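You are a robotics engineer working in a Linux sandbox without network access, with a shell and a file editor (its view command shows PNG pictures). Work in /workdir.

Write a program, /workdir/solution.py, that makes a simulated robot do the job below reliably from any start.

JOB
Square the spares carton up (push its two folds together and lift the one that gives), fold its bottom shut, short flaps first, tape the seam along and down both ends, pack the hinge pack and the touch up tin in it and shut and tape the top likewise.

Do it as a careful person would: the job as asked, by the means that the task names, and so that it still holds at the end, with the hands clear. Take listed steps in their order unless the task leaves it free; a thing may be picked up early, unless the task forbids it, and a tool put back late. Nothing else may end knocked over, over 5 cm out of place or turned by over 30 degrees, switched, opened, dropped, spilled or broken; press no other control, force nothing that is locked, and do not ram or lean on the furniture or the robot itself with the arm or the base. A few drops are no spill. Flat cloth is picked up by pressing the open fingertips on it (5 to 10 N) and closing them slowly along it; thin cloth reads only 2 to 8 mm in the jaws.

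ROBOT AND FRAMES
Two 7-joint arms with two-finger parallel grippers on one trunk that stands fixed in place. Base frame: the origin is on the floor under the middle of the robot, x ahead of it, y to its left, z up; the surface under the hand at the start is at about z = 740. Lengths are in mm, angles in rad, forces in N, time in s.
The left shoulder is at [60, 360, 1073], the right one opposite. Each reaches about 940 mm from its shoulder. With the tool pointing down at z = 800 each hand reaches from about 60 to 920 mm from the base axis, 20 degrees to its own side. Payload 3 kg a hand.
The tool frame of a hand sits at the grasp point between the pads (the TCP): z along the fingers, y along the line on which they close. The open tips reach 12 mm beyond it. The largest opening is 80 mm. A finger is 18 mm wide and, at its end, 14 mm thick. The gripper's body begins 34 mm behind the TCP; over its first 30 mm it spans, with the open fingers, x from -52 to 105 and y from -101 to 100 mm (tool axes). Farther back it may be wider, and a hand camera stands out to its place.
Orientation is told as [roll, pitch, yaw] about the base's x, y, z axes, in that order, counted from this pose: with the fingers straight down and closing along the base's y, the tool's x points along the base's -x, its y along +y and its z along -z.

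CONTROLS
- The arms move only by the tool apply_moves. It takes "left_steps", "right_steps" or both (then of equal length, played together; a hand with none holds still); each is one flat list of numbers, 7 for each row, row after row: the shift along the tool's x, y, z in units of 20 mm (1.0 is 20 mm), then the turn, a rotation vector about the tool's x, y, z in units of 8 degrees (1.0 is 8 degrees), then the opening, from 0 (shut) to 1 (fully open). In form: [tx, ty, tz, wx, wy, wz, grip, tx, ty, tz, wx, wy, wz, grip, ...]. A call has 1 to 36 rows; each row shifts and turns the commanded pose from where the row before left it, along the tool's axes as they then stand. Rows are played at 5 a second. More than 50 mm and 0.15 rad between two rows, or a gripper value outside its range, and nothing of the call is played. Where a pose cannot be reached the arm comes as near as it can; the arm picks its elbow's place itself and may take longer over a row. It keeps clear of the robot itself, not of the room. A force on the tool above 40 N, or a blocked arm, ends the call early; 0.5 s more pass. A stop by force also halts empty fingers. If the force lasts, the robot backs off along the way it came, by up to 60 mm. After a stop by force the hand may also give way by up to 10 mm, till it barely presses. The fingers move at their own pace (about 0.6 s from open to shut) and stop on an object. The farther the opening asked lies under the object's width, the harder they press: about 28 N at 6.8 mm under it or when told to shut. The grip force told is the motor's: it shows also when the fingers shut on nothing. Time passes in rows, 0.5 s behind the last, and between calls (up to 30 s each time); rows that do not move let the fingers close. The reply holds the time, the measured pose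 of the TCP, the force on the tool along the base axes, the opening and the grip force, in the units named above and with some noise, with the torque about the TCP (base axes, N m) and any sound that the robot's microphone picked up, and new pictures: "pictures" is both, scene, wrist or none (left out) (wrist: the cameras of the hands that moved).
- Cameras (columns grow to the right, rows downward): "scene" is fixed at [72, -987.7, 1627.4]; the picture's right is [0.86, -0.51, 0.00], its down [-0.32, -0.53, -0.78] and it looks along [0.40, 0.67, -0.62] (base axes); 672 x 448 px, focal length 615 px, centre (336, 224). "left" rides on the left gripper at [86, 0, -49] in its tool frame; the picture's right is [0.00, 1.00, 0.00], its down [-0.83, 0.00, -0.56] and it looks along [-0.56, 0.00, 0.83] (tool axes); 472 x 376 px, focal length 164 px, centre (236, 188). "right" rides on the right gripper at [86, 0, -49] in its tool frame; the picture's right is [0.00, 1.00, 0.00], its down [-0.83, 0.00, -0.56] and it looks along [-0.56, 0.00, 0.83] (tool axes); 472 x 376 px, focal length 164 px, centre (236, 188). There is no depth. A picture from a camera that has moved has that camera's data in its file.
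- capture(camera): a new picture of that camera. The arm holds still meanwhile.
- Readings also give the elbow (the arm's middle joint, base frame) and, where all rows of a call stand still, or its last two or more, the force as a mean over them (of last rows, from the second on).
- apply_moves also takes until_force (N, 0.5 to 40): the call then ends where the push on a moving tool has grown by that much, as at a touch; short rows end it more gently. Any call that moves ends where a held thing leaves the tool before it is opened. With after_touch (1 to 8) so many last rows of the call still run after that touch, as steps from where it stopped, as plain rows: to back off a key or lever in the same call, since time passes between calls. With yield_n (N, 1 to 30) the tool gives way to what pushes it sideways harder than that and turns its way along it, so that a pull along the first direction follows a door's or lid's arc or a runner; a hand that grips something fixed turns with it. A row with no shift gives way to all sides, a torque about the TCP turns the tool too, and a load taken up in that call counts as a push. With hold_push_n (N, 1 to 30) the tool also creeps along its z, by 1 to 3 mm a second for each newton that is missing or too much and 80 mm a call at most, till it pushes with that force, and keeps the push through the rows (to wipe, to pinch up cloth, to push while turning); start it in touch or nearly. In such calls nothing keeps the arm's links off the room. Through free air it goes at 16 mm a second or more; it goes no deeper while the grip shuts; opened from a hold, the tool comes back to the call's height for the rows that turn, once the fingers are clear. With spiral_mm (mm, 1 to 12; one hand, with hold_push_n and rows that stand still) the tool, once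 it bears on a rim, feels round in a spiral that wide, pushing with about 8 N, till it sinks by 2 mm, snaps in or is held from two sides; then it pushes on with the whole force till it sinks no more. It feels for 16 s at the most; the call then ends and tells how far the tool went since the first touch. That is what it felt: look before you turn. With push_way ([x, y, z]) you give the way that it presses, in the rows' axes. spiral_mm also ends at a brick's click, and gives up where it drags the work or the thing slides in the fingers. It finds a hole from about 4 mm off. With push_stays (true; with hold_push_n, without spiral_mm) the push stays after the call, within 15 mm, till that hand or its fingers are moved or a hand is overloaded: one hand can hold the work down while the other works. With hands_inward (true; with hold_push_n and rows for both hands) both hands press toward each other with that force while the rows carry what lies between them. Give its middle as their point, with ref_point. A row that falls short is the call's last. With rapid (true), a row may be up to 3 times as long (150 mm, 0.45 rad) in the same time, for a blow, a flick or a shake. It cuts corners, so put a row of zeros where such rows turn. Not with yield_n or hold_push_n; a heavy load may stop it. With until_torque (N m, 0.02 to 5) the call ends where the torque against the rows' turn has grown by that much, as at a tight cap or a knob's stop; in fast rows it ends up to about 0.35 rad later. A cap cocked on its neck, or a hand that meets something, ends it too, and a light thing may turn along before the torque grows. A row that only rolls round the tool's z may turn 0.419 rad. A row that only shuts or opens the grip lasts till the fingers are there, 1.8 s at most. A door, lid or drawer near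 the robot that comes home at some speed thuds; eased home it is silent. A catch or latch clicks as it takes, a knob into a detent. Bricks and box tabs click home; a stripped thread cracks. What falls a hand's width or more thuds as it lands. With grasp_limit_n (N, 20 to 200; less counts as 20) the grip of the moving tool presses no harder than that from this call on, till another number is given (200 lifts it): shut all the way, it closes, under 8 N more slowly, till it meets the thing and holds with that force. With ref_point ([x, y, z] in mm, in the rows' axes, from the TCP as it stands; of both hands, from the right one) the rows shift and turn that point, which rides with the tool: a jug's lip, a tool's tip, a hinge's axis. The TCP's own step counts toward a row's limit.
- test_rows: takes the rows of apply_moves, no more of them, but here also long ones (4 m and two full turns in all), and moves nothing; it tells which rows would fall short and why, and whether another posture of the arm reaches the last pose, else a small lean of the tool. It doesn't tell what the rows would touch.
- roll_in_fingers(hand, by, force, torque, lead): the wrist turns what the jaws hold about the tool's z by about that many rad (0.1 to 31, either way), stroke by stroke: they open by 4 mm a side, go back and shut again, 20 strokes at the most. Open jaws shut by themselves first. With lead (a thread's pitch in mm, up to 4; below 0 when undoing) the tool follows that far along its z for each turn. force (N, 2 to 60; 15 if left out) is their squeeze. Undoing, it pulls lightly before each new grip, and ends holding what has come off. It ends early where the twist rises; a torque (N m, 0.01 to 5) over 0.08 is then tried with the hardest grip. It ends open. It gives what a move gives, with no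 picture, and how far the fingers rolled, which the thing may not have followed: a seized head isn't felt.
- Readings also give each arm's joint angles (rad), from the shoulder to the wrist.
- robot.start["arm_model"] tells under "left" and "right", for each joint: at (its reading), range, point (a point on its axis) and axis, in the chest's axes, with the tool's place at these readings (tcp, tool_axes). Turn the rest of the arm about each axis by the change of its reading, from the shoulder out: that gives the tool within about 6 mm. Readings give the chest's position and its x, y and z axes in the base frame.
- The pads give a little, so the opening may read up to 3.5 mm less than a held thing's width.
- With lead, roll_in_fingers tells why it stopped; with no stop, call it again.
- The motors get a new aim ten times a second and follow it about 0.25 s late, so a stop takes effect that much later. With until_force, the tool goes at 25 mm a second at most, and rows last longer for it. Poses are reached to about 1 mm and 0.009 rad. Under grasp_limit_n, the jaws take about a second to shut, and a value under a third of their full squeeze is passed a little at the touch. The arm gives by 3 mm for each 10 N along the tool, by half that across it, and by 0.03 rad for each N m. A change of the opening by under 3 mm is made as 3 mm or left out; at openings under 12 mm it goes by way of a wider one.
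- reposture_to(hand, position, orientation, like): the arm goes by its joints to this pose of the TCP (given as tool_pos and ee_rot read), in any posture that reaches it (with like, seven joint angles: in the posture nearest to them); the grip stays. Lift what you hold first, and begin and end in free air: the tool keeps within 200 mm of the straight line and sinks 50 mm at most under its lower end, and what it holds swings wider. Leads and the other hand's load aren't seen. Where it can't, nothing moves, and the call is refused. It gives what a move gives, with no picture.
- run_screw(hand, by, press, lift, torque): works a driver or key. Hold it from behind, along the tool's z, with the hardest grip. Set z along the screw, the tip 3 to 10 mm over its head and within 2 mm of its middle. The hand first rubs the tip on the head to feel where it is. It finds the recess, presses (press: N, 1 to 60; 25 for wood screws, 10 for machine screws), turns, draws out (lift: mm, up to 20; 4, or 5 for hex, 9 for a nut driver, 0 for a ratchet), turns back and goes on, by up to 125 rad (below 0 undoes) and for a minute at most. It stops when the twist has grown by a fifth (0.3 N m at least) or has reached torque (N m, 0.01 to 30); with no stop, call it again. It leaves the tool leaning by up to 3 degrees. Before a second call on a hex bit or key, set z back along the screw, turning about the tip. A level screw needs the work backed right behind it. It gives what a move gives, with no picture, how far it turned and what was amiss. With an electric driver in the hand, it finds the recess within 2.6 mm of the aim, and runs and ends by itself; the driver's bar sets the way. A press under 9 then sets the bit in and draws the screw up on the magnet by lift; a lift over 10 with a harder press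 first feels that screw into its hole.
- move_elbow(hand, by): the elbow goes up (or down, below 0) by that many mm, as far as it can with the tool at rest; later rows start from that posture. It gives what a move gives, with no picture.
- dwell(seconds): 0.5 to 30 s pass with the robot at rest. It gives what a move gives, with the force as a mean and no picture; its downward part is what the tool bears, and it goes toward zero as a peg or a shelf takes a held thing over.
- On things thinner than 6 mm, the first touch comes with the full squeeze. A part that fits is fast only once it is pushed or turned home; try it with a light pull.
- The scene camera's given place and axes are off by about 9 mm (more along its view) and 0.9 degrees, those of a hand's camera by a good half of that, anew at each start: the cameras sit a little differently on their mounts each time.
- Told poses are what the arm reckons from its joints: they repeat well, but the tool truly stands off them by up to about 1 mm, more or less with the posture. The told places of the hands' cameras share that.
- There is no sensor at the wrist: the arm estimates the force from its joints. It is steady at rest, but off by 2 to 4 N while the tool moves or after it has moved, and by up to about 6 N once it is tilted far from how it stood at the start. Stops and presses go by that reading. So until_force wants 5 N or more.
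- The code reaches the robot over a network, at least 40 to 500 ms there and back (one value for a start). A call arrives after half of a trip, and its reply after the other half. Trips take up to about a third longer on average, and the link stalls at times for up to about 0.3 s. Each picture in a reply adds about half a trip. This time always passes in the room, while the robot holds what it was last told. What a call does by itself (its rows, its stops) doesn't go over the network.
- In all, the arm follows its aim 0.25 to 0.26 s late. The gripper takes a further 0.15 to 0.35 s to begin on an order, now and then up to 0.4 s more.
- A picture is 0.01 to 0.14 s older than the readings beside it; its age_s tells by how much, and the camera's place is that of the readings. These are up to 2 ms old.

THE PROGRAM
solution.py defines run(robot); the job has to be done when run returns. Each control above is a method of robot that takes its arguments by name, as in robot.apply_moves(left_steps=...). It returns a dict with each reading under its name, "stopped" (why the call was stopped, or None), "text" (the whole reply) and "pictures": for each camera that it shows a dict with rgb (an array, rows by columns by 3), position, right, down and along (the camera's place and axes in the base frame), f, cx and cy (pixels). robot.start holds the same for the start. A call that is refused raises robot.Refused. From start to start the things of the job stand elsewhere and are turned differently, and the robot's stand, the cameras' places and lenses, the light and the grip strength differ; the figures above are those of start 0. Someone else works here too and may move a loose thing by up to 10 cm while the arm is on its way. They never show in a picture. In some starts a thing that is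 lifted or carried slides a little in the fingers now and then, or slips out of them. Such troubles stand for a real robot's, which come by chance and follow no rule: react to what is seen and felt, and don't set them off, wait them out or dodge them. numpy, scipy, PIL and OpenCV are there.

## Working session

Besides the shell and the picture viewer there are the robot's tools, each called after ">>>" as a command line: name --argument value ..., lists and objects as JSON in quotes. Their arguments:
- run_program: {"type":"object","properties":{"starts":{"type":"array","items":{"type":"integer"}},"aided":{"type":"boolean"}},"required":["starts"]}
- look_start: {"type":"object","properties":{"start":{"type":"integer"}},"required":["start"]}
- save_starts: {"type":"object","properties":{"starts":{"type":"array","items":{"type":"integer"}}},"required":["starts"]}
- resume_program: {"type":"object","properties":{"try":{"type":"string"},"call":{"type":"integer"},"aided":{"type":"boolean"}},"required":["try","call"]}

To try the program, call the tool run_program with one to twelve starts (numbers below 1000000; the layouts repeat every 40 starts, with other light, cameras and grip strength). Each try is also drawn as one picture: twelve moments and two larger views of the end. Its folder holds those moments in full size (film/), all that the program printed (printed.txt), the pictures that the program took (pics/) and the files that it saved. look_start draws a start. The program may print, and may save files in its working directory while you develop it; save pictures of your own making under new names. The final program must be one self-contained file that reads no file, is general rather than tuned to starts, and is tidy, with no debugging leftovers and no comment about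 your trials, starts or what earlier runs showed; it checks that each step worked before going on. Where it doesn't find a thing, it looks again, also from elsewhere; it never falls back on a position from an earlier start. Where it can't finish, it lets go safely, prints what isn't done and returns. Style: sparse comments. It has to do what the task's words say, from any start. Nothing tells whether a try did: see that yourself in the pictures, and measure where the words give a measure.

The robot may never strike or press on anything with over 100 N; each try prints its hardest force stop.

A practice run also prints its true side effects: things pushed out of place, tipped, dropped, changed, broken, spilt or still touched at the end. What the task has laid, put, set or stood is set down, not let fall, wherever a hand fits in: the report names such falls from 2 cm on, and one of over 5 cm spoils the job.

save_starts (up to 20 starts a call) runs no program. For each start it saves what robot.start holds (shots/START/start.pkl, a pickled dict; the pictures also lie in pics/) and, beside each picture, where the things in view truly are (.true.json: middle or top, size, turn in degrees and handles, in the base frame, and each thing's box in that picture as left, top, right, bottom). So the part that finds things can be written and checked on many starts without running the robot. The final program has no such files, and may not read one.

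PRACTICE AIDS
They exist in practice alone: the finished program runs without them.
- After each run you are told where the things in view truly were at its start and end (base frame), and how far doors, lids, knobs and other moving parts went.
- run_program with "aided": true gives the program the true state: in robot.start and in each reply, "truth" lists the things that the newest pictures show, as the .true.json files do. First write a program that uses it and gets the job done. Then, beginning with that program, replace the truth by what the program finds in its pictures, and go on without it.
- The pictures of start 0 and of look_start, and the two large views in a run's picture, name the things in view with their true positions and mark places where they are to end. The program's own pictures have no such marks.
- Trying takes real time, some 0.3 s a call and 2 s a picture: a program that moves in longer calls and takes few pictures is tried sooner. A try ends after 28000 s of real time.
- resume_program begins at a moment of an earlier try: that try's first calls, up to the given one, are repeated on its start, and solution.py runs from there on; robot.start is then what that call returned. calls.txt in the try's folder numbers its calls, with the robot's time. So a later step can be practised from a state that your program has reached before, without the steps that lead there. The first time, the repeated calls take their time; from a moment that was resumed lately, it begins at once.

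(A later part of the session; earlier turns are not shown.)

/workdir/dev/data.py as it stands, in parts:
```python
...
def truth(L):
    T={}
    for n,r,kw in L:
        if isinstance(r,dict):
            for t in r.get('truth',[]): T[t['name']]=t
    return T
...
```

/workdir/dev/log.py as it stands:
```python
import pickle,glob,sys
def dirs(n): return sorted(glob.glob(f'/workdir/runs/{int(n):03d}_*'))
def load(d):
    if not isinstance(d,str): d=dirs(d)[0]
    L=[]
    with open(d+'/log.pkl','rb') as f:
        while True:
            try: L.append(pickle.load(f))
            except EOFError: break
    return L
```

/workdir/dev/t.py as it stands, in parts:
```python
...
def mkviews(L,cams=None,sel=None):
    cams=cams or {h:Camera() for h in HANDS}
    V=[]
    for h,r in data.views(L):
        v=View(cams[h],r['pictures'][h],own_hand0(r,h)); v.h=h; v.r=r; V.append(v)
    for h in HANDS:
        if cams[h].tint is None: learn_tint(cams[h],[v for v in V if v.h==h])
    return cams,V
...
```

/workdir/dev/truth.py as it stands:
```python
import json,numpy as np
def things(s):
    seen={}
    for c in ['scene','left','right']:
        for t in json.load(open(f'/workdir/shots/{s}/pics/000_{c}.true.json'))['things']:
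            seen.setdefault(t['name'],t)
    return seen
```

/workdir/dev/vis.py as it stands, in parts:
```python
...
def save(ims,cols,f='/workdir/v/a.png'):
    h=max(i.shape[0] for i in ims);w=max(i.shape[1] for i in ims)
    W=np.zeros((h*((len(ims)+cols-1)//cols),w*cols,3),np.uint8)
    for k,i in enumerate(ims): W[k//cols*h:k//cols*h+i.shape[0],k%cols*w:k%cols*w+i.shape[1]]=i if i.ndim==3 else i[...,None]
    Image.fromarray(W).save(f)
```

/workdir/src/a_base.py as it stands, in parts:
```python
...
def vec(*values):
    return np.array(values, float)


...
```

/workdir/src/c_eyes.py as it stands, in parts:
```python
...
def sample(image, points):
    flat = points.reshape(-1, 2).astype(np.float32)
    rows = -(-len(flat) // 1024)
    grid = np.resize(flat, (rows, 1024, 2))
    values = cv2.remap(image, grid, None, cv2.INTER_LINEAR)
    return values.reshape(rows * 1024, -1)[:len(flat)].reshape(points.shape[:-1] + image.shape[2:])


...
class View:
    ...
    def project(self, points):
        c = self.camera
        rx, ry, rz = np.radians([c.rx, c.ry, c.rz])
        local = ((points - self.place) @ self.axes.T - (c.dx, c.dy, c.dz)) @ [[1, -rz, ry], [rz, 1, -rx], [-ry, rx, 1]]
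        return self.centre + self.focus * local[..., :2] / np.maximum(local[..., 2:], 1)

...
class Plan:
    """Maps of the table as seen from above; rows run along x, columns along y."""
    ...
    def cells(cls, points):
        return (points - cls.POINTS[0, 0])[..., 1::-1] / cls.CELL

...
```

```bash
cd /workdir; cat src/c_eyes.py; cat dev/trace.py dev/rec.py dev/p.sh dev/t.py; cat /tmp/ik.py; cat dev/kin.py; ls runs | tail -8
```

```text
# ---------------------------------------------------------------- seeing

FOUND = 0.5


def sample(image, points):
    flat = points.reshape(-1, 2).astype(np.float32)
    rows = -(-len(flat) // 1024)
    grid = np.resize(flat, (rows, 1024, 2))
    values = cv2.remap(image, grid, None, cv2.INTER_LINEAR)
    return values.reshape(rows * 1024, -1)[:len(flat)].reshape(points.shape[:-1] + image.shape[2:])


def chroma(rgb):
    logs = np.log(cv2.GaussianBlur(rgb, (0, 0), 0.8) + 6)
    return logs[..., 0] - logs[..., 1], logs[..., 1] - logs[..., 2]


def fill(image, points, value):
    hull = cv2.convexHull(np.round(np.clip(points, -4000, 4000) * 16).astype(np.int32))
    cv2.fillConvexPoly(image, hull, value, shift=4)


class Camera:
    """What is learnt about one hand's camera: how it sits, and the table's tint in it."""

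    SPREAD = {"dx": 3.0, "dy": 3.0, "dz": 5.0, "rx": 0.35, "ry": 0.35, "rz": 0.35}

    def __init__(self):
        self.dx = self.dy = self.dz = self.rx = self.ry = self.rz = 0.0
        self.tint = None


class View:
    def __init__(self, camera, picture, hand_solids):
        self.camera, self.rgb = camera, picture["rgb"].astype(np.float32)
        self.place = vec(*picture["position"])
        self.axes = np.array([picture["right"], picture["down"], picture["along"]])
        self.focus, self.centre = picture["f"], vec(picture["cx"], picture["cy"]) - 0.5
        self.clear = np.zeros(self.rgb.shape[:2], np.float32)
        self.clear[2:-2, 2:-2] = 1
        for corners in hand_solids:
            fill(self.clear, self.project(corners), 0)

    def project(self, points):
        c = self.camera
        rx, ry, rz = np.radians([c.rx, c.ry, c.rz])
        local = ((points - self.place) @ self.axes.T - (c.dx, c.dy, c.dz)) @ [[1, -rz, ry], [rz, 1, -rx], [-ry, rx, 1]]
        return self.centre + self.focus * local[..., :2] / np.maximum(local[..., 2:], 1)

    def colours(self):
        a, b = (channel - tint for channel, tint in zip(chroma(self.rgb), self.camera.tint))
        a = np.where(self.rgb[..., 0] > 245, np.maximum(a, 0.35 * ramp(b, 0, 0.08)), a)
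        warm = ramp(a, 0.12, 0.26)
        yellow = warm * ramp(b - a, 0.0, 0.12)
        purple = warm * ramp(b, -0.12, -0.24)
        table = ramp(np.hypot(a, 0.6 * b), 0.13, 0.06)
        card = warm * ramp(b, 0.0, 0.08) * ramp(b - a, 0.2, 0.08)
        blue = ramp(b, -0.14, -0.28) * ramp(a, 0.25, 0.1)
        colours = {"table": table, "card": card, "blue": blue, "pack": np.maximum(yellow, purple),
                   "orange": ramp(a, 0.2, 0.4) * ramp(b, 0.12, 0.28),
                   "tin": (1 - table) * ramp(a, 0.34, 0.26) * ramp(b, 0.1, 0.02) * ramp(b, -0.35, -0.25)}
        return {name: share.astype(np.float32) for name, share in colours.items()}

    def outline(self, solids):
        """Points on the outline: (corner, next corner, fraction, outward normal, part) of each."""
        pixels = [self.project(corners) for _, corners in solids]
        starts = np.cumsum([0] + [len(p) for p in pixels])
        rings = [start + cv2.convexHull(p.astype(np.float32), returnPoints=False)[:, 0]
                 for start, p in zip(starts, pixels)]
        pixels = np.concatenate(pixels)
        first, second = np.concatenate(rings), np.concatenate([np.roll(ring, -1) for ring in rings])
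        part = np.repeat(np.arange(len(rings)), [len(ring) for ring in rings])
        run = pixels[second] - pixels[first]
        length = np.linalg.norm(run, axis=1) + 1e-9
        normal = np.c_[run[:, 1], -run[:, 0]] / length[:, None]
        way = np.r_[0, np.cumsum(np.minimum(length, 400))]
        edge, fraction = np.divmod(np.interp(np.arange(1, way[-1], 3), way, np.arange(len(way))), 1)
        edge = edge.astype(int)
        outside = pixels[first[edge]] + fraction[:, None] * run[edge] + 0.3 * normal[edge]
        keep = np.ones(len(edge), bool)
        colour = np.array([str(name) for name, _ in solids])
        hides = (colour[part[edge], None] == colour) | (colour == "None")
        for probe in (outside, outside + 2.5 * normal[edge]):
            beyond = probe @ normal.T - (normal * pixels[first]).sum(1)
            within = np.maximum.reduceat(beyond, np.searchsorted(part, np.arange(len(rings))), axis=1) < 0
            keep &= ~(within & hides).any(1)
        keep &= (colour[part[edge]] != "None") & (sample(self.clear, outside) > 0.99)
        edge = edge[keep]
        return first[edge], second[edge], fraction[keep, None], normal[edge], colour[part[edge]]

    def edges(self, points, normal, colour, reach):
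        """How far along each normal the colour ends, and how plainly."""
        steps = np.arange(-reach - 3, reach + 4)
        lines = points[:, None] + steps[:, None] * normal[:, None]
        share = np.zeros(lines.shape[:2])
        for name in set(colour):
            share[colour == name] = sample(self.colours[name], lines[colour == name])
        share = share - 0.5 * sample(self.colours["table"], lines)
        windows = np.lib.stride_tricks.sliding_window_view
        drop = windows(share, 7, axis=1) @ vec(1, 1, 1, 0, -1, -1, -1) / 4.5
        drop *= windows(sample(self.clear, lines), 7, axis=1).min(2)
        best = np.argmax(drop * (1 - 0.3 * np.abs(steps[3:-3]) / reach), axis=1)
        offset, plain = steps[3:-3][best], ramp(drop[np.arange(len(best)), best], 0.25, 0.6)
        fine = np.linspace(-2.5, 2.5, 11)
        rgb = sample(self.rgb, points[:, None] + (offset[:, None] + fine)[..., None] * normal[:, None])
        span = rgb[:, 0] - rgb[:, -1]
        inner = np.einsum("nkc,nc->nk", rgb - rgb[:, -1:], span) / ((span ** 2).sum(1)[:, None] + 1)
        return offset - 2.75 + 0.5 * np.clip(inner, 0, 1).sum(1), plain


def fit(things, figures, views, reaches=(14, 8, 4, 2, 2)):
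    """Adjusts figures, as (owner, name, spread), till the outlines of things lie on those seen.

    Returns, for each thing, the share of its outline that was found in place.
    """
    def corners():
        return [np.concatenate([c for _, c in thing.solids()]) for thing in things]

    def misfit(points):
        return np.concatenate([((view.project(points[k][i]) * (1 - s) + view.project(points[k][j]) * s - found)
                                * normal).sum(1) for k, view, i, j, s, normal, found in matches])

    def assign(values):
        for (owner, name, _), value in zip(figures, values):
            setattr(owner, name, float(value))

    prior = values = vec(*[getattr(owner, name) for owner, name, _ in figures])
    stiffness = np.diag([1 / spread ** 2 for _, _, spread in figures])
    for reach in reaches:
        matches, plain, labels, points = [], [], [], corners()
        for k, thing in enumerate(things):
            solids = thing.solids()
            for view in views:
                i, j, s, normal, colour = view.outline(solids)
                if len(i):
                    pixels = view.project(points[k][i]) * (1 - s) + view.project(points[k][j]) * s
                    offset, plainness = view.edges(pixels, normal, colour, reach)
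                    matches.append((k, view, i, j, s, normal, pixels + offset[:, None] * normal))
                    plain.extend(plainness)
                    labels.extend(colour)
        if not matches:
            return [0.0] * len(things)
        error, slopes = misfit(points), []
        for step, (owner, _, _) in zip(0.1 * np.eye(len(values)), figures):
            assign(values + step)
            slopes.append((misfit(corners() if owner in things else points) - error) / 0.1)
        slopes, plain, labels = map(np.array, (slopes, plain, labels))
        change, rest = np.zeros(len(values)), error
        for scale in (reach, reach / 2, reach / 3, reach / 3):
            weighted = slopes * plain / (1 + (rest / scale) ** 2) ** 2
            change = -np.linalg.solve(weighted @ slopes.T + stiffness, weighted @ error + stiffness @ (values - prior))
            rest = error + change @ slopes
        values = values + change
        assign(values)
    good = (np.abs(rest) < 1.5) & (plain > 0.3)
    return [min(good[labels == colour].sum() / (5 + (labels == colour).sum()) for colour, _ in thing.shape() if colour)
            for thing in things]


class Plan:
    """Maps of the table as seen from above; rows run along x, columns along y."""

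    CELL = 5.0
    POINTS = np.dstack(np.meshgrid(np.arange(350, 1080, CELL), np.arange(-850, 700, CELL), [TABLE], indexing="ij"))

    def __init__(self, views):
        self.views = views

    def share(self, colour, height):
        total, count = 0.0, 0.1
        for view in self.views:
            pixels = view.project(self.POINTS + height * Z)
            total, count = total + sample(view.colours[colour] * view.clear, pixels), count + sample(view.clear, pixels)
        return total / count

    @classmethod
    def cells(cls, points):
        return (points - cls.POINTS[0, 0])[..., 1::-1] / cls.CELL

    @classmethod
    def covered(cls, solids, margin=0.0):
        image = np.zeros(cls.POINTS.shape[:2], np.uint8)
        for corners in solids:
            fill(image, cls.cells(corners), 1)
        return cls.room(image == 0) <= margin

    @classmethod
    def room(cls, free):
        """Distance to the nearest place that is not free; below zero inside of such places."""
        inside, outside = (cv2.distanceTransform(m.astype(np.uint8), cv2.DIST_L2, 5) for m in (free, ~free))
        return np.clip(inside - outside, -200, 200) * cls.CELL

    @classmethod
    def stamp(cls, solids, yaw=0.0):
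        image = np.zeros((101, 101), np.uint8)
        for corners in solids:
            fill(image, (corners @ rot(Z, yaw).T)[:, 1::-1] / cls.CELL + 50, 1)
        return image

    @classmethod
    def distance(cls, place):
        return np.linalg.norm((cls.POINTS - place)[..., :2], axis=2)

    def likely_places(self, thing, count=4):
        layers = {}
        for colour, corners in thing.shape():
            if colour:
                layers[colour] = np.r_[layers.get(colour, corners), corners]
        yaws = np.arange(0, thing.period, 7.5)
        scores = np.zeros((len(yaws),) + self.POINTS.shape[:2])
        for colour, corners in layers.items():
            height = 0.9 * corners[:, 2].max()
            own = self.share(colour, height)
            around = self.share("table", height) - own
            for score, yaw in zip(scores, yaws):
                foot = self.stamp([corners], yaw)
                rim = cv2.dilate(foot, np.ones((9, 9))) - foot
                score += cv2.filter2D(own, -1, foot / foot.sum()) + cv2.filter2D(around, -1, rim / rim.sum()) / 2
        for _ in range(count):
            turn, row, column = np.unravel_index(np.argmax(scores), scores.shape)
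            place = self.POINTS[row, column]
            yield {"x": place[0], "y": place[1], "yaw": thing.yaw + wrap(yaws[turn] - thing.yaw, thing.period)}
            alike = np.abs(wrap(yaws - yaws[turn], thing.period)) < 25
            scores[alike[:, None, None] & (self.distance(place) < 40)] = -1


def pose_figures(thing, **others):
    return [(thing, name, spread) for name, spread in {"x": 50, "y": 50, "yaw": 20, **others}.items()]


def locate(thing, views, guesses=({},), **others):
    """Fits the thing, first where it is expected and then wherever it might be. Returns how well it fits."""
    before, results = dict(vars(thing)), []

    def attempt(guess):
        vars(thing).update({**before, **guess})
        results.append((fit([thing], pose_figures(thing, **others), views)[0], dict(vars(thing))))

    for guess in guesses:
        attempt(guess)
    if max(quality for quality, _ in results) < 0.7:
        for guess in guesses:
            vars(thing).update({**before, **guess})
            for place in list(Plan(views).likely_places(thing)):
                attempt({**guess, **place})
    quality, found = max(results, key=lambda result: result[0])
    vars(thing).update(found if quality >= FOUND else before)
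    return quality


def learn_tint(camera, views):
    spots = block(np.arange(480, 900, 8), np.arange(-500, 500, 8), [TABLE])
    tints = []
    for view in views:
        pixels = view.project(spots)
        tints.append(sample(np.dstack(chroma(view.rgb)), pixels)[sample(view.clear, pixels) > 0.99])
    tints = np.concatenate(tints)
    camera.tint = np.median(tints[tints[:, 0] < np.median(tints[:, 0])], axis=0)
    for _ in range(3):
        camera.tint = np.median(tints[np.linalg.norm(tints - camera.tint, axis=1) < 0.08], axis=0)


def slots_show(carton, views):
    """How dark the flat carton is where the slots between its upper flaps should be."""
    spots = np.array([[carton.at(-30 + aside, end * out, 11) for aside in (-14, -2, 0, 2, 14)]
                      for end in (1, -1) for out in range(56, 110, 6)])
    total = 0.0
    for view in views:
        pixels = view.project(spots)
        light = sample(view.rgb, pixels).sum(2) + 1
        dip = 1 - light[:, 1:4].min(1) / light[:, [0, 4]].min(1)
        total += dip @ (sample(view.clear * view.colours["card"], pixels)[:, [0, 4]].min(1))
    return total



# ---- development only: tracing
import sys as _sys, pickle as _pk
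np.set_printoptions(precision=1,suppress=True,linewidth=250)
_S=dict(n=0,T={},arms=None)
def _f(v): return '['+' '.join(f'{x:.0f}' for x in v)+']'
def _who():
    f=_sys._getframe(2); o=[]
    while f:
        if f.f_code.co_name not in('move','_move','shift','grip','opposed','_locate','f','apply_moves','<lambda>'): return f'{f.f_code.co_name}:{f.f_lineno}'
        f=f.f_back
def _T(r): return {t['name'].replace('spares carton ','').replace('spares carton','front wall'):t for t in r.get('truth',[])}
class _Tr:
    def __init__(s,r): s._r=r; s.start=r.start; s.Refused=r.Refused
    def __getattr__(s,name):
        def f(**kw):
            r=getattr(s._r,name)(**kw); _S['n']+=1; T=_S['T']=_T(r)
            o=f"#{_S['n']} {_who()} t{r.get('clock',0):.0f}"
            for h in HANDS:
                if h+'_tool_pos' in r and (h+'_steps' in kw or name!='apply_moves' or np.linalg.norm(r[h+'_wrist_force'])>7):
                    o+=f" {h[0].upper()}{_f(r[h+'_tool_pos'])} F{_f(r[h+'_wrist_force'])}"+(f" w{r[h+'_gripper_width']}" if r[h+'_grasp_force']>3 else '')
            o+=' '+' '.join(''.join(w[0] for w in k.split())+f"={t['now']:.0f}" for k,t in sorted(T.items()) if 'now' in t and abs(t['now'])>=1 and k.split()[-1] in('flap','wall') and k not in('back wall','right wall'))
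            odd=[l for l in r['text'].split('\n') if not l.startswith(('clock','left_','right_','chest','stops so far','left joints allow','right joints allow'))]
            print(o,' | '.join(odd).replace('the force on the tool changed by as much as was asked; the commanded pose now lies on the row\'s line, as far along as the tool got','touch')[:200])
            return r
        return f
def _true(thing):
    T=_S['T']
    if thing.name=='spares carton':
        for a,b in(('front wall','back wall'),('left wall','right wall')):
            if a in T and b in T:
                p,q=vec(*T[a]['centre']),vec(*T[b]['centre']); y=T.get('front wall',{}).get('yaw',np.nan)
                return np.r_[(p+q)[:2]/2,y]
        return
    t=T.get({'tape gun':'blue tape gun'}.get(thing.name,thing.name))
    if t: return np.r_[(t['handles'][0] if 'handles' in t else t['centre'])[:2],t['yaw']]
_locate0=locate
def _locate(thing,views,guesses=({},),**others):
    before=dict(vars(thing)); q=_locate0(thing,views,guesses,**others); t=_true(thing); p=vec(thing.x,thing.y,thing.yaw)
    print(f"   SEE {thing.name} q{q:.2f} {p}",{k:round(getattr(thing,k)) for k in others},'' if t is None else f'err {wrap(p-t,vec(9999,9999,min(90,thing.period)))}')
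    with open('see.pkl','ab') as f: _pk.dump(dict(n=_S['n'],before=before,after=dict(vars(thing)),q=q,guesses=guesses,others=others,cams=[dict(vars(v.camera)) for v in views],who=_who()),f)
    return q
locate=_locate
_run0=run
def run(robot): _run0(_Tr(robot))

class _Rec:
    """Development only: logs replies, and replays them up to the moment of a resume."""
    def __init__(s,robot,src):
        import pickle,zlib
        s._r=robot; s.Refused=robot.Refused; s._q=[]; s.start=robot.start; s._f=open('log.pkl','wb')
        if robot.start['clock']>0 and src!='/log.pkl':
            L=[]
            with open(src,'rb') as f:
                while True:
                    try: L.append(pickle.load(f))
                    except EOFError: break
            k=min((abs(e[1].get('clock',-9)-robot.start['clock']),i) for i,e in enumerate(L) if isinstance(e[1],dict))
            print('REPLAY',k,len(L))
            s.start=L[0][1]; s._q=L[1:k[1]+1]
        pickle.dump(('start',s.start,{}),s._f)
    def __getattr__(s,name):
        import pickle
        def f(**kw):
            if s._q:
                n,r,kw0=s._q.pop(0)
                assert n==name,(n,name)
                kw=kw0
                if not s._q: print('REPLAY DONE')
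            else:
                try: r=getattr(s._r,name)(**kw)
                except s.Refused as e: r=str(e)
            pickle.dump((name,r,kw),s._f); s._f.flush()
            if isinstance(r,str): raise s.Refused(r)
            return r
        return f
_run=run
def run(robot):
    import sys,traceback
    out=sys.stdout; sys.stdout=open('out.txt','w',buffering=1)
    try: _run(_Rec(robot,_SRC))
    except Exception: traceback.print_exc(file=sys.stdout); print('CRASH',file=out)
    finally: sys.stdout=out
# usage: p.sh run_dir_prefix [from regex] [lines]
f=$(ls -d /workdir/runs/$1*|head -1)/out.txt
sed -n "/${2:-^#1 }/,\$p" $f | grep -vE '^(  File|    |Traceback)' | sed -E 's/ [a-z]{3}=-?[12]\b//g; s/ lw=(89|90|91|2)\b//; s/spares carton //' | cut -c1-230 | head -${3:-400}
import sys,glob,time; sys.path.insert(0,'/workdir/dev')
from data import dirs,load,truth,poses,save
import data
for f in sorted(glob.glob('/workdir/src/*.py')): exec(compile(open(f).read(),f,'exec'))
np.set_printoptions(precision=2,suppress=True,linewidth=200)
def own_hand0(r,h):
    p=vec(*r[h+'_tool_pos']); R=Rotation.from_euler('xyz',r[h+'_ee_rot']).as_matrix()@DOWN; w=r[h+'_gripper_width']/2
    P=[np.r_[block((-13,13),(s*(w-6),s*(w+19)),(16,)),block((-15,15),(s*(w+8),s*(w+55)),(-34,))] for s in(1,-1)]+[block((-30,26),(-101,101),(-31,-80))]
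    return [q@R.T+p for q in P]
def mkviews(L,cams=None,sel=None):
    cams=cams or {h:Camera() for h in HANDS}
    V=[]
    for h,r in data.views(L):
        v=View(cams[h],r['pictures'][h],own_hand0(r,h)); v.h=h; v.r=r; V.append(v)
    for h in HANDS:
        if cams[h].tint is None: learn_tint(cams[h],[v for v in V if v.h==h])
    return cams,V
def draw(v,things,sc=2,crop=None,col=None):
    im=v.rgb.astype(np.uint8) if col is None else np.repeat((v.colours[col]*255).astype(np.uint8)[...,None],3,2)
    im=(im*(.6+.4*v.clear[...,None])).astype(np.uint8)
    im=cv2.resize(im,None,fx=sc,fy=sc,interpolation=cv2.INTER_CUBIC); allp=[]
    for t in things:
        S=t.solids(); P=v.project(np.concatenate([c for _,c in S])); i,j,s,n,c=v.outline(S); allp.append(P)
        for p in P[i]*(1-s)+P[j]*s: cv2.circle(im,tuple(np.round(((p+.5)*sc-.5)*16).astype(int).tolist()),12,(255,0,255),-1,cv2.LINE_AA,4)
    if crop:
        P=np.concatenate(allp); c=((P.min(0)+P.max(0))/2*sc); im=cv2.getRectSubPix(im,crop,(float(round(c[0]))+.5,float(round(c[1]))+.5))
    return im[::-1,::-1].copy()
exec(open('/workdir/dev/t.py').read())
from kin import Arm
arm=Arm('right'); L=load('runs/041_start40'); q0=vec(*L[95][1]['right_joint angles']); print(q0,arm.lim.T)
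def path(top,gam,dl,pf,pn,g=60):
    def ro(x,z,phi):
        G=rot(Z,gam)@rot(Y,phi)@rot(X,90)
        return top+rot(Z,gam)@vec(x,0,z)-G@vec(235-g,-33.5,0),G@rot(Y,-dl)@DOWN
    W=[(130,40,100),(122,-48,pf),(109,-48,pf),(109,0,pf),(95,7,90),(0,7,80),(-101,7,65),(-116,-13,pn),(-109,-48,pn),(-110,-55,47)]
    for k,(a,b) in enumerate(zip(W,W[1:])):
        for s in np.linspace(0,1,9)[1:]: yield k,ro(*(vec(*a)*(1-s)+vec(*b)*s))
for dl in(0,-12,17):
 for gam in(0,-10,-20,-30):
  o=''
  for yc in(-35,21):
   for z in(908,840):
    q=q0; E=np.zeros(9); M=np.full(7,9.)
    for k,(p,R) in path(vec(595,yc,z),gam,dl,145,8):
        q,e=arm.ik(p,R,q); E[k]=max(E[k],e*300); M=np.minimum(M,arm.margin(q))
    o+=f' | far {E[:4].max():3.0f} top {E[4:6].max():3.0f} near {E[6:].max():3.0f} j{M.argmin()+1} {M.min():.2f}'
  print(f'{dl:3} {gam:3}',o)
import numpy as np,pickle
from scipy.spatial.transform import Rotation as Rot
M=pickle.load(open('/workdir/shots/0/start.pkl','rb'))['arm_model']
CH=np.array([0,0,1073.])
def rv(a,t):
    K=np.array([[0,-a[2],a[1]],[a[2],0,-a[0]],[-a[1],a[0],0]]); return np.eye(3)+np.sin(t)*K+(1-np.cos(t))*K@K
class Arm:
    def __init__(s,h):
        m=M[h]; s.h=h; s.at=np.array(m['at']); s.lim=np.array(m['range']); s.pt=np.array(m['point'])+CH
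        s.ax=np.array(m['axis']); s.ax/=np.linalg.norm(s.ax,axis=1)[:,None]; s.tcp=np.array(m['tcp'])+CH; s.R=np.array(m['tool_axes']).T
    def fk(s,q):
        R=np.eye(3);t=np.zeros(3);P=[];Ax=[]
        for i in range(7):
            P.append(R@s.pt[i]+t);Ax.append(R@s.ax[i])
            r=rv(s.ax[i],q[i]-s.at[i]); t=t+R@(s.pt[i]-r@s.pt[i]); R=R@r
        return R@s.tcp+t,R@s.R,np.array(P),np.array(Ax)
    def ik(s,p,R,q,it=30,bias=0.):
        q=np.array(q,float)
        for k in range(it):
            p1,R1,P,Ax=s.fk(q)
            e=np.r_[(p-p1)/300,Rot.from_matrix(R@R1.T).as_rotvec()]
            if np.abs(e).max()<1e-4 and k>0: break
            J=np.vstack([np.cross(Ax,p1-P).T/300,Ax.T]); free=np.ones(7,bool)
            for _ in range(3):
                Jf=J*free; Ji=Jf.T@np.linalg.inv(Jf@Jf.T+1e-3*np.eye(6)); dq=Ji@e
                dq*=min(1,.3/np.abs(dq).max()) if np.abs(dq).max()>0 else 1
                bad=((q+dq<s.lim[:,0])|(q+dq>s.lim[:,1]))&free
                if not bad.any(): break
                q=np.where(bad,np.clip(q+dq,*s.lim.T),q); free&=~bad
            q=np.clip(q+dq,*s.lim.T)
        return q,np.abs(e).max()
    def margin(s,q): return np.minimum(q-s.lim[:,0],s.lim[:,1]-q)
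039_start73
039_start74
039_start78
040_start36
040_start40
040_start58
041_start40
041_start61
```

```bash
cd /workdir; python3 /tmp/ik.py | tail -12; sh dev/p.sh 041_start61 'crease_long' 60; python3 - <<'E'
import glob,json
import numpy as np
A=[]
for f in sorted(glob.glob('/workdir/shots/*/pics/*scene.true.json')):
    d=json.load(open(f)); d=d if isinstance(d,list) else d.get('things',d)
    for t in d:
        if 'gun' in t['name']: A.append([*t['handles'][0][:2],t['yaw']]); g=t
A=np.array(A); print(len(A),A.min(0),A.max(0)); print(g)
E
```

```text
  0   0  | far  32 top   0 near   0 j7 0.00 | far  34 top   0 near   0 j7 0.00 | far  33 top   0 near   0 j7 0.00 | far  43 top   0 near   0 j7 0.00
  0 -10  | far   0 top   0 near   0 j7 0.02 | far   5 top   0 near   0 j7 0.00 | far   4 top   0 near   0 j7 0.00 | far  31 top   0 near   0 j7 0.00
  0 -20  | far   0 top   0 near   0 j5 0.08 | far   0 top   0 near   0 j5 0.13 | far   0 top   0 near   0 j5 0.00 | far   0 top   0 near   0 j5 0.03
  0 -30  | far   0 top   0 near   3 j5 0.00 | far   0 top   0 near   0 j5 0.00 | far   0 top   0 near  15 j5 0.00 | far   0 top   0 near   0 j5 0.00
-12   0  | far   7 top   0 near   0 j7 0.00 | far  24 top   0 near   0 j7 0.00 | far  36 top   0 near   0 j7 0.00 | far 117 top 203 near 252 j2 0.00
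-12 -10  | far   0 top   0 near   0 j7 0.24 | far   0 top   0 near   0 j7 0.25 | far   0 top   0 near   0 j7 0.22 | far   0 top   0 near   0 j7 0.19
-12 -20  | far   0 top   0 near   0 j4 0.31 | far   0 top   0 near   0 j4 0.36 | far   0 top   0 near   0 j5 0.32 | far   0 top   0 near   0 j5 0.35
-12 -30  | far   0 top   0 near   0 j5 0.12 | far   0 top   0 near   0 j5 0.16 | far   0 top   0 near   0 j5 0.04 | far   0 top   0 near   0 j5 0.07
 17   0  | far  51 top   0 near   0 j7 0.00 | far  60 top   0 near   0 j7 0.00 | far  58 top   0 near   0 j7 0.00 | far  69 top   0 near   0 j7 0.00
 17 -10  | far  35 top   0 near   0 j5 0.00 | far  31 top   0 near   0 j5 0.00 | far  39 top   0 near   6 j5 0.00 | far  34 top   0 near   0 j5 0.00
 17 -20  | far   2 top   0 near  38 j2 0.00 | far   2 top   0 near  18 j5 0.00 | far   5 top   0 near  58 j2 0.00 | far   5 top   0 near  33 j2 0.00
 17 -30  | far   0 top   0 near  42 j2 0.00 | far   0 top   0 near  55 j2 0.00 | far   0 top   0 near  38 j2 0.00 | far   0 top   0 near  52 j2 0.00
24 [ 552. -579.   -9.] [ 680. -328.   36.]
{'name': 'blue tape gun', 'centre': [748.0, -417.0, 769.0], 'size': [307.0, 125.0, 58.0], 'yaw': 24.0, 'tilt': 0, 'foot_top_z': [740.0, 798.0], 'handles': [[670.0, -472.0, 769.0]], 'box': [356, 286, 460, 370]}
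```

```bash
cd /workdir; tail -5 runs/041_start61/out.txt | cut -c1-200; sh dev/p.sh 041_start40 'crease_long' 50; ls runs/041_start40/pics | tail -5; ls pics v start0/pics
```

```text
    return self.move(step=step, **paths, **moves)
           ~~~~~~~~~^^^^^^^^^^^^^^^^^^^^^^^^^^^^^
  File "solution.py", line 497, in move
    raise Trouble(stop or "a pose was out of reach")
<run_path>.Trouble: stopped in row 4 (left hand): the force on the tool passed its limit at 40 N (the readings are from after the stop); the commanded pose is now the measured one
#72 crease_long_flaps:826 t194 L[606 98 1005] F[-3 -2 7] R[590 -166 1004] F[0 -1 -0] bbf=36 fbf=35 lbf=88 lw=87 rbf=88 
#73 crease_long_flaps:827 t195 L[609 46 1004] F[-5 1 8] R[588 -113 1003] F[2 -1 -1] bbf=36 fbf=35 lbf=88 lw=87 rbf=88 
#74 crease_long_flaps:828 t200 L[593 47 920] F[-5 -1 17] R[604 -115 920] F[1 -1 10] bbf=90 fbf=90 lbf=90 lw=87 rbf=90 
#75 crease_long_flaps:829 t202 L[593 47 992] F[-5 -1 7] R[603 -116 992] F[2 -0 -1] bbf=44 fbf=44 lbf=88 lw=87 rbf=88 
#76 crease_long_flaps:830 t204 L[590 112 1036] F[-4 -2 3] R[607 -180 1035] F[-0 -0 -0] bbf=44 fbf=44 lbf=88 lw=87 rbf=88 
#77 see_carton:632 t206 L[598 92 1078] F[-3 1 1] R[599 -160 1077] F[0 -1 -1] bbf=44 fbf=44 lbf=88 lw=87 rbf=88 
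   SEE q0.94 [598.5 -33.5 273.3] {'corner': 87, 'bottom_short': 91, 'bottom_long': 44, 'long_skew': 0} err [ 0.5 -1.5  0.3]
#78 turn_seam_ahead:847 t208 L[590 98 881] F[-4 1 2] R[607 -166 880] F[1 -2 -0] bbf=44 fbf=44 lbf=88 lw=87 rbf=88 
#79 turn_seam_ahead:848 t210 L[592 81 888] F[-2 11 1] R[606 -149 887] F[1 -10 -1] bbf=42 fbf=42 lbf=86 rbf=86 
#80 turn_seam_ahead:849 t217 L[479 -37 889] F[-12 0 1] R[710 -38 890] F[8 -0 0] bbf=41 fbf=40 lbf=86 rbf=86 
#81 turn_seam_ahead:850 t219 L[471 -36 882] F[-0 0 1] R[720 -37 881] F[-0 2 0] bbf=40 fbf=40 lbf=86 rbf=86 
#82 turn_seam_ahead:851 t220 L[470 -35 911] F[-3 0 1] R[720 -36 911] F[2 -1 -1] bbf=40 fbf=40 lbf=86 rbf=86 
#83 turn_seam_ahead:852 t223 L[514 83 1032] F[-3 -1 2] R[676 -154 1031] F[1 -1 -1] bbf=40 fbf=40 lbf=86 rbf=86 
#84 see_carton:632 t225 L[593 90 1079] F[-2 1 -0] R[597 -162 1078] F[-0 -1 -0] bbf=40 fbf=40 lbf=86 rbf=86 
   SEE q0.92 [596.2 -30.2   0.2] {'corner': 90, 'bottom_short': 91, 'bottom_long': 42, 'long_skew': 0} err [ 1.2 -1.7  0.2]
#85 take_gun:862 t226 R[561 -336 1060] F[1 -0 -0] bbf=40 fbf=40 lbf=86 rbf=86 
#86 hover:647 t230 R[657 -549 898] F[2 -0 -1] bbf=40 fbf=40 lbf=86 rbf=86 
   SEE tape gun q0.56 [ 604.1 -540.4   -9.4] {} err [ 0.1 -1.4 -0.4]
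#87 take_gun:864 t232 R[656 -550 818] F[-1 -0 -1] bbf=40 fbf=40 lbf=86 rbf=86 
#88 take_gun:865 t235 R[655 -550 768] F[0 -1 -0] bbf=40 fbf=40 lbf=86 rbf=86 
#89 take_gun:867 t236 R[655 -550 768] F[0 -1 -0] w22.1 bbf=40 fbf=40 lbf=86 rbf=86 
#90 take_gun:868 t238 R[655 -550 806] F[-0 -1 -4] w22.1 bbf=40 fbf=40 lbf=86 rbf=86 
#91 take_gun:870 t241 R[655 -550 1027] F[2 -1 -5] w22.1 bbf=40 fbf=40 lbf=86 rbf=86 
#92 tape:889 t244 L[522 -31 1003] F[0 0 0] bbf=40 fbf=40 lbf=86 rbf=86 
#93 tape:890 t247 L[521 -33 928] F[-0 1 16] bbf=84 fbf=82 lbf=89 rbf=89 
#94 tape:891 t248 L[521 -32 924] F[-1 1 17] bbf=90 fbf=90 lbf=90 rbf=90 
#95 tape:892 t254 L[521 -32 924] F[-2 3 17] R[793 -28 1034] F[1 -1 -4] w22.1 bbf=90 fbf=90 lbf=90 rbf=90 
#96 tape:895 t256 L[521 -32 924] F[-2 2 16] R[772 -29 1034] F[5 -1 -3] w22.1 bbf=90 fbf=90 lbf=90 rbf=90 
#97 tape:895 t257 L[521 -32 924] F[-2 2 16] R[770 -29 1035] F[5 -2 -5] w22.2 bbf=90 fbf=90 lbf=90 rbf=90 
#98 tape:895 t257 L[521 -32 924] F[-2 2 17] R[768 -29 1035] F[5 -1 -4] w22.3 bbf=90 fbf=90 lbf=90 rbf=90 
#99 tape:899 t260 L[521 -32 924] F[-1 2 16] R[768 -28 1084] F[2 0 -4] w22.3 bbf=90 fbf=90 lbf=90 rbf=90 
#100 tape:900 t266 L[521 -32 923] F[-1 2 16] R[660 -28 1101] F[2 -0 1] w22.1 bbf=90 fbf=90 lbf=90 rbf=90 
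#101 tape:901 t268 L[521 -31 983] F[-0 -1 0] bbf=90 fbf=53 lbf=90 rbf=90 
#102 tape:902 t272 L[572 24 965] F[-12 4 8] R[663 -32 1103] F[8 -2 5] w22.2 bbf=90 fbf=53 lbf=90 rbf=90 
#103 tape:903 t274 L[572 22 924] F[-11 -1 20] R[662 -30 1105] F[6 -1 6] w22.6 bbf=90 fbf=53 ftf=3 lbf=90 rbf=90 
#104 tape:904 t282 L[572 23 924] F[-10 -1 20] R[385 -31 1055] F[2 -1 -2] w22.9 bbf=90 fbf=51 lbf=90 rbf=90 
#105 tape:904 t283 L[572 23 924] F[-11 0 22] R[363 -31 1048] F[2 0 -1] w22.3 bbf=90 fbf=51 lbf=90 rbf=90 
#106 tape:905 t285 L[573 23 924] F[-9 -0 20] R[348 -31 1028] F[1 -0 -6] w22.1 bbf=90 fbf=51 lbf=90 rbf=90 
#107 tape:908 t286 L[574 23 924] F[-7 -1 19] R[353 -30 1028] F[-0 -1 -5] w22.2 bbf=90 fbf=51 lbf=90 rbf=90 
#108 tape:908 t287 L[574 23 924] F[-7 -1 20] R[355 -31 1028] F[-1 -0 -4] w22.3 bbf=90 fbf=51 lbf=90 rbf=90 
#109 tape:908 t288 L[574 23 924] F[-7 -1 20] R[356 -30 1028] F[-1 -0 -4] w22.5 bbf=90 fbf=51 lbf=90 rbf=90 
#110 tape:908 t289 L[574 23 924] F[-7 -1 20] R[358 -31 1029] F[-2 -1 -5] w22.6 bbf=90 fbf=51 lbf=90 rbf=90 
#111 tape:908 t290 L[574 23 924] F[-7 -1 20] R[359 -31 1028] F[-2 0 -4] w22.9 bbf=90 fbf=51 lbf=90 rbf=90 
#112 tape:911 t293 L[574 23 924] F[-7 -1 20] R[360 -31 984] F[-1 -1 -4] w23.1 bbf=90 fbf=51 lbf=90 rbf=90 
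#113 tape:913 t295 L[574 23 924] F[-7 -1 20] R[373 -31 1002] F[1 -0 -5] w23.1 bbf=90 fbf=51 lbf=90 rbf=90 
#114 tape:913 t296 L[574 23 924] F[-6 -2 20] R[383 -30 1009] F[-3 0 -3] w23.1 bbf=90 fbf=52 lbf=90 lw=92 rbf=90 
#115 tape:913 t297 L[576 23 924] F[-1 -2 18] R[393 -29 1016] F[-7 2 -3] w23.1 bbf=90 fbf=54 lbf=90 lw=93 rbf=90 
#116 tape:913 t299 L[576 23 924] F[-2 -1 20] R[407 -31 1022] F[2 0 -5] w23.6 bbf=90 fbf=52 lbf=90 lw=93 rbf=90 
tape 0 []
#117 tape:917 t302 L[576 24 924] F[-2 -0 19] R[354 -30 1127] F[1 -0 -4] w23.6 bbf=90 fbf=52 lbf=90 lw=93 rbf=90 
180_right.png
181_left.json
181_left.png
181_right.json
181_right.png
pics:

start0/pics:
000_left.json
000_left.png
000_right.json
000_right.png
000_scene.json
000_scene.png

v:
a.png
```

```bash
cd /workdir; cat dev/data.py | head -40; cat > /tmp/a.py <<'E'
exec(open('/workdir/dev/t.py').read())
L=load('runs/041_start40')
ims=[]
for k in (1,5,86):
    r=L[k][1]; im=r['pictures']['right']['rgb'][::-1,::-1]
    ims.append(cv2.resize(im,None,fx=1,fy=1,interpolation=cv2.INTER_CUBIC))
cv2.imwrite('v/a.png',np.hstack(ims)[...,::-1])
E
python3 /tmp/a.py
```

```text
import sys; sys.path.insert(0,'/workdir/dev')
from log import *; from lib0 import *; from vis import save,proj,rect
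def truth(L):
    T={}
    for n,r,kw in L:
        if isinstance(r,dict):
            for t in r.get('truth',[]): T[t['name']]=t
    return T
def poses(T):
    o={}
    t=T['spares carton inside']; o['flat']=np.r_[(A(*t['top'])+rot(Z,t['yaw'])@A(70,42,0))[:2],t['yaw']]
    for k,n in(('pack','hinge pack'),('tin','touch up tin')): o[k]=np.r_[T[n]['centre'][:2],T[n]['yaw']]
    t=T['blue tape gun']; o['gun']=np.r_[t['handles'][0][:2],t['yaw']]
    return o
def views(L): return [(h,r) for n,r,kw in L if isinstance(r,dict) for h in('left','right') if h in r.get('pictures',{})]
```

View /workdir/v/a.png

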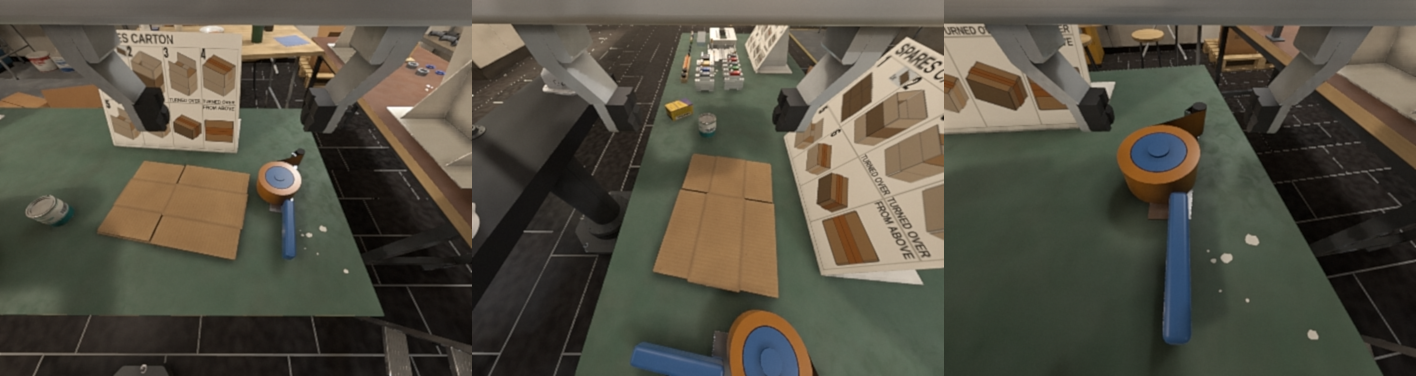

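```bash
cd /workdir; python3 - <<'E'
import glob,json
import numpy as np
for s in sorted(glob.glob('/workdir/shots/*'),key=lambda s:int(s.split('/')[-1])):
    T={}
    for f in glob.glob(s+'/pics/*.true.json'):
        d=json.load(open(f)); d=d if isinstance(d,list) else d.get('things',d)
        for t in d: T[t['name']]=t
    o=s.split('/')[-1]
    for k,t in T.items():
        if 'leaf' in k: o+=f" L {t['centre']} {t['size']} {t['yaw']} {t['tilt']} {t['foot_top_z'][1]}"
    for k,t in T.items():
        if 'gun' in k: o+=f" G {t['handles'][0][:2]} {t['yaw']}"
    print(o.replace('.0',''))
E
```

```text
0 G [604, -539] -9
1
2 G [634, -371] 15
3 G [646, -400] 1
4
5
6 G [617, -340] -5
7 G [643, -542] 36
8 G [565, -468] 9
9 G [670, -472] 24
10
11 G [589, -536] 18
12 G [607, -501] 25
13
14
15 G [620, -579] 10
16 G [680, -448] 25
17
18 G [587, -444] 7
19
20
21 G [552, -328] 10
22 G [602, -446] -1
23
24 G [570, -529] 10
25
26
27 G [604, -449] 7
28 L [989, -40, 873] [420, 193, 265] -90 0 1005 G [570, -379] 10
29 G [620, -479] 10
30
31 G [570, -579] 10
32 L [927, -1, 873] [420, 193, 265] -102 0 1005
33 G [580, -442] 0
34
35 G [611, -557] 8
36 G [570, -379] 10
37 G [595, -413] 21
38 G [567, -519] 23
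39
```

```bash
cd /workdir; cat > /tmp/a.py <<'E'
exec(open('/workdir/dev/t.py').read())
for d in dirs('039') if callable(dirs) else dirs:
    L=load(d); T=truth(L)
    t=[t for k,t in T.items() if 'leaf' in k][0]; g=T['blue tape gun']
    print(d[-2:],t['centre'],t['yaw'],'front',round(t['centre'][0]-96),' gun',g['handles'][0][:2],g['yaw'], [k for k in T if 'carton' not in k] if d.endswith('40') else '')
E
python3 /tmp/a.py; cat dev/plot.py | head -30
```

```text
35 [1023.0, -251.0, 873.0] -97.0 front 927  gun [611.0, -557.0] 8.0 
import sys; sys.path.insert(0,'dev')
from truth import *; from lib0 import *; import cv2
from vis import save
ims=[];sc=.2
for s in range(40):
    T=things(s); im=np.full((150,300,3),255,np.uint8)
    def P(p): return (int(round((780-p[1])*sc)),int(round((1130-p[0])*sc)))
    def box(c,sz,yaw,col):
        R=rot(Z,yaw); cv2.polylines(im,[np.array([P(A(*c)+R@A(a*sz[0]/2,b*sz[1]/2,0)) for a,b in((1,1),(1,-1),(-1,-1),(-1,1))])],True,col,1,cv2.LINE_AA)
    for n,t in T.items():
        if n=='spares carton':
            R=rot(Z,t['yaw']); c=A(*t['centre'])+R@A(70,0,0); box(c,(340,236),t['yaw'],(160,100,0)); cv2.circle(im,P(c+R@A(-150,-98,0)),2,(255,0,0),-1)
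        elif 'size' in t and 'centre' in t: box(t['centre'],t['size'],t['yaw'],{'blue tape gun':(0,0,255),'hinge pack':(200,0,200),'touch up tin':(0,160,160)}.get(n,(120,120,120)))
    cv2.drawMarker(im,P((600,0)),(0,0,0),0,6); cv2.putText(im,str(s),(2,12),0,.45,(0,0,0)); im[-1]=im[:,-1]=0
    ims.append(im)
save(ims,5)Traceback (most recent call last):
  File "/tmp/a.py", line 4, in <module>
    t=[t for k,t in T.items() if 'leaf' in k][0]; g=T['blue tape gun']
      ~~~~~~~~~~~~~~~~~~~~~~~~~~~~~~~~~~~~~~~^^^
IndexError: list index out of range
```

```bash
cd /workdir; cat > /tmp/a.py <<'E'
exec(open('/workdir/dev/t.py').read())
ims=[]
for d in dirs('039') if callable(dirs) else dirs:
    L=load(d); T=truth(L)
    t=[t for k,t in T.items() if 'leaf' in k]; g=T['blue tape gun']
    print(d[-2:],[(t['centre'],t['yaw']) for t in t],' gun',g['handles'][0][:2],g['yaw'])
    cams,V=mkviews(L)
    tot=0;cnt=.01
    for v in V:
        p=v.project(Plan.POINTS); c=sample(v.clear,p)[...,None]; tot=tot+sample(v.rgb,p)*c; cnt=cnt+c
    im=(tot/cnt).astype(np.uint8); im=cv2.resize(im,None,fx=1.2,fy=1.2)
    for x in (600,700,800,900,1000):
        for y in (0,-200): cv2.circle(im,tuple(np.round(Plan.cells(vec(x,y,740))*1.2).astype(int).tolist()),2,(255,0,0),-1)
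    im=im[::-1,::-1].copy(); cv2.putText(im,d[-2:],(2,14),0,.5,(255,255,0)); ims.append(im)
save(ims,4)
E
python3 /tmp/a.py
```

```text
35 [([1023.0, -251.0, 873.0], -97.0)]  gun [611.0, -557.0] 8.0
40 []  gun [604.0, -539.0] -9.0
43 []  gun [646.0, -400.0] 1.0
47 []  gun [643.0, -542.0] 36.0
56 []  gun [679.0, -448.0] 25.0
58 [([973.0, -222.0, 873.0], -84.0)]  gun [587.0, -444.0] 7.0
61 [([978.0, -184.0, 873.0], -93.0)]  gun [552.0, -328.0] 10.0
71 [([989.0, -240.0, 873.0], -90.0)]  gun [570.0, -579.0] 10.0
72 [([927.0, -1.0, 873.0], -102.0)]  gun [619.0, -371.0] 0.0
73 []  gun [580.0, -442.0] 0.0
74 []  gun [621.0, -571.0] 7.0
78 []  gun [568.0, -519.0] 23.0
```

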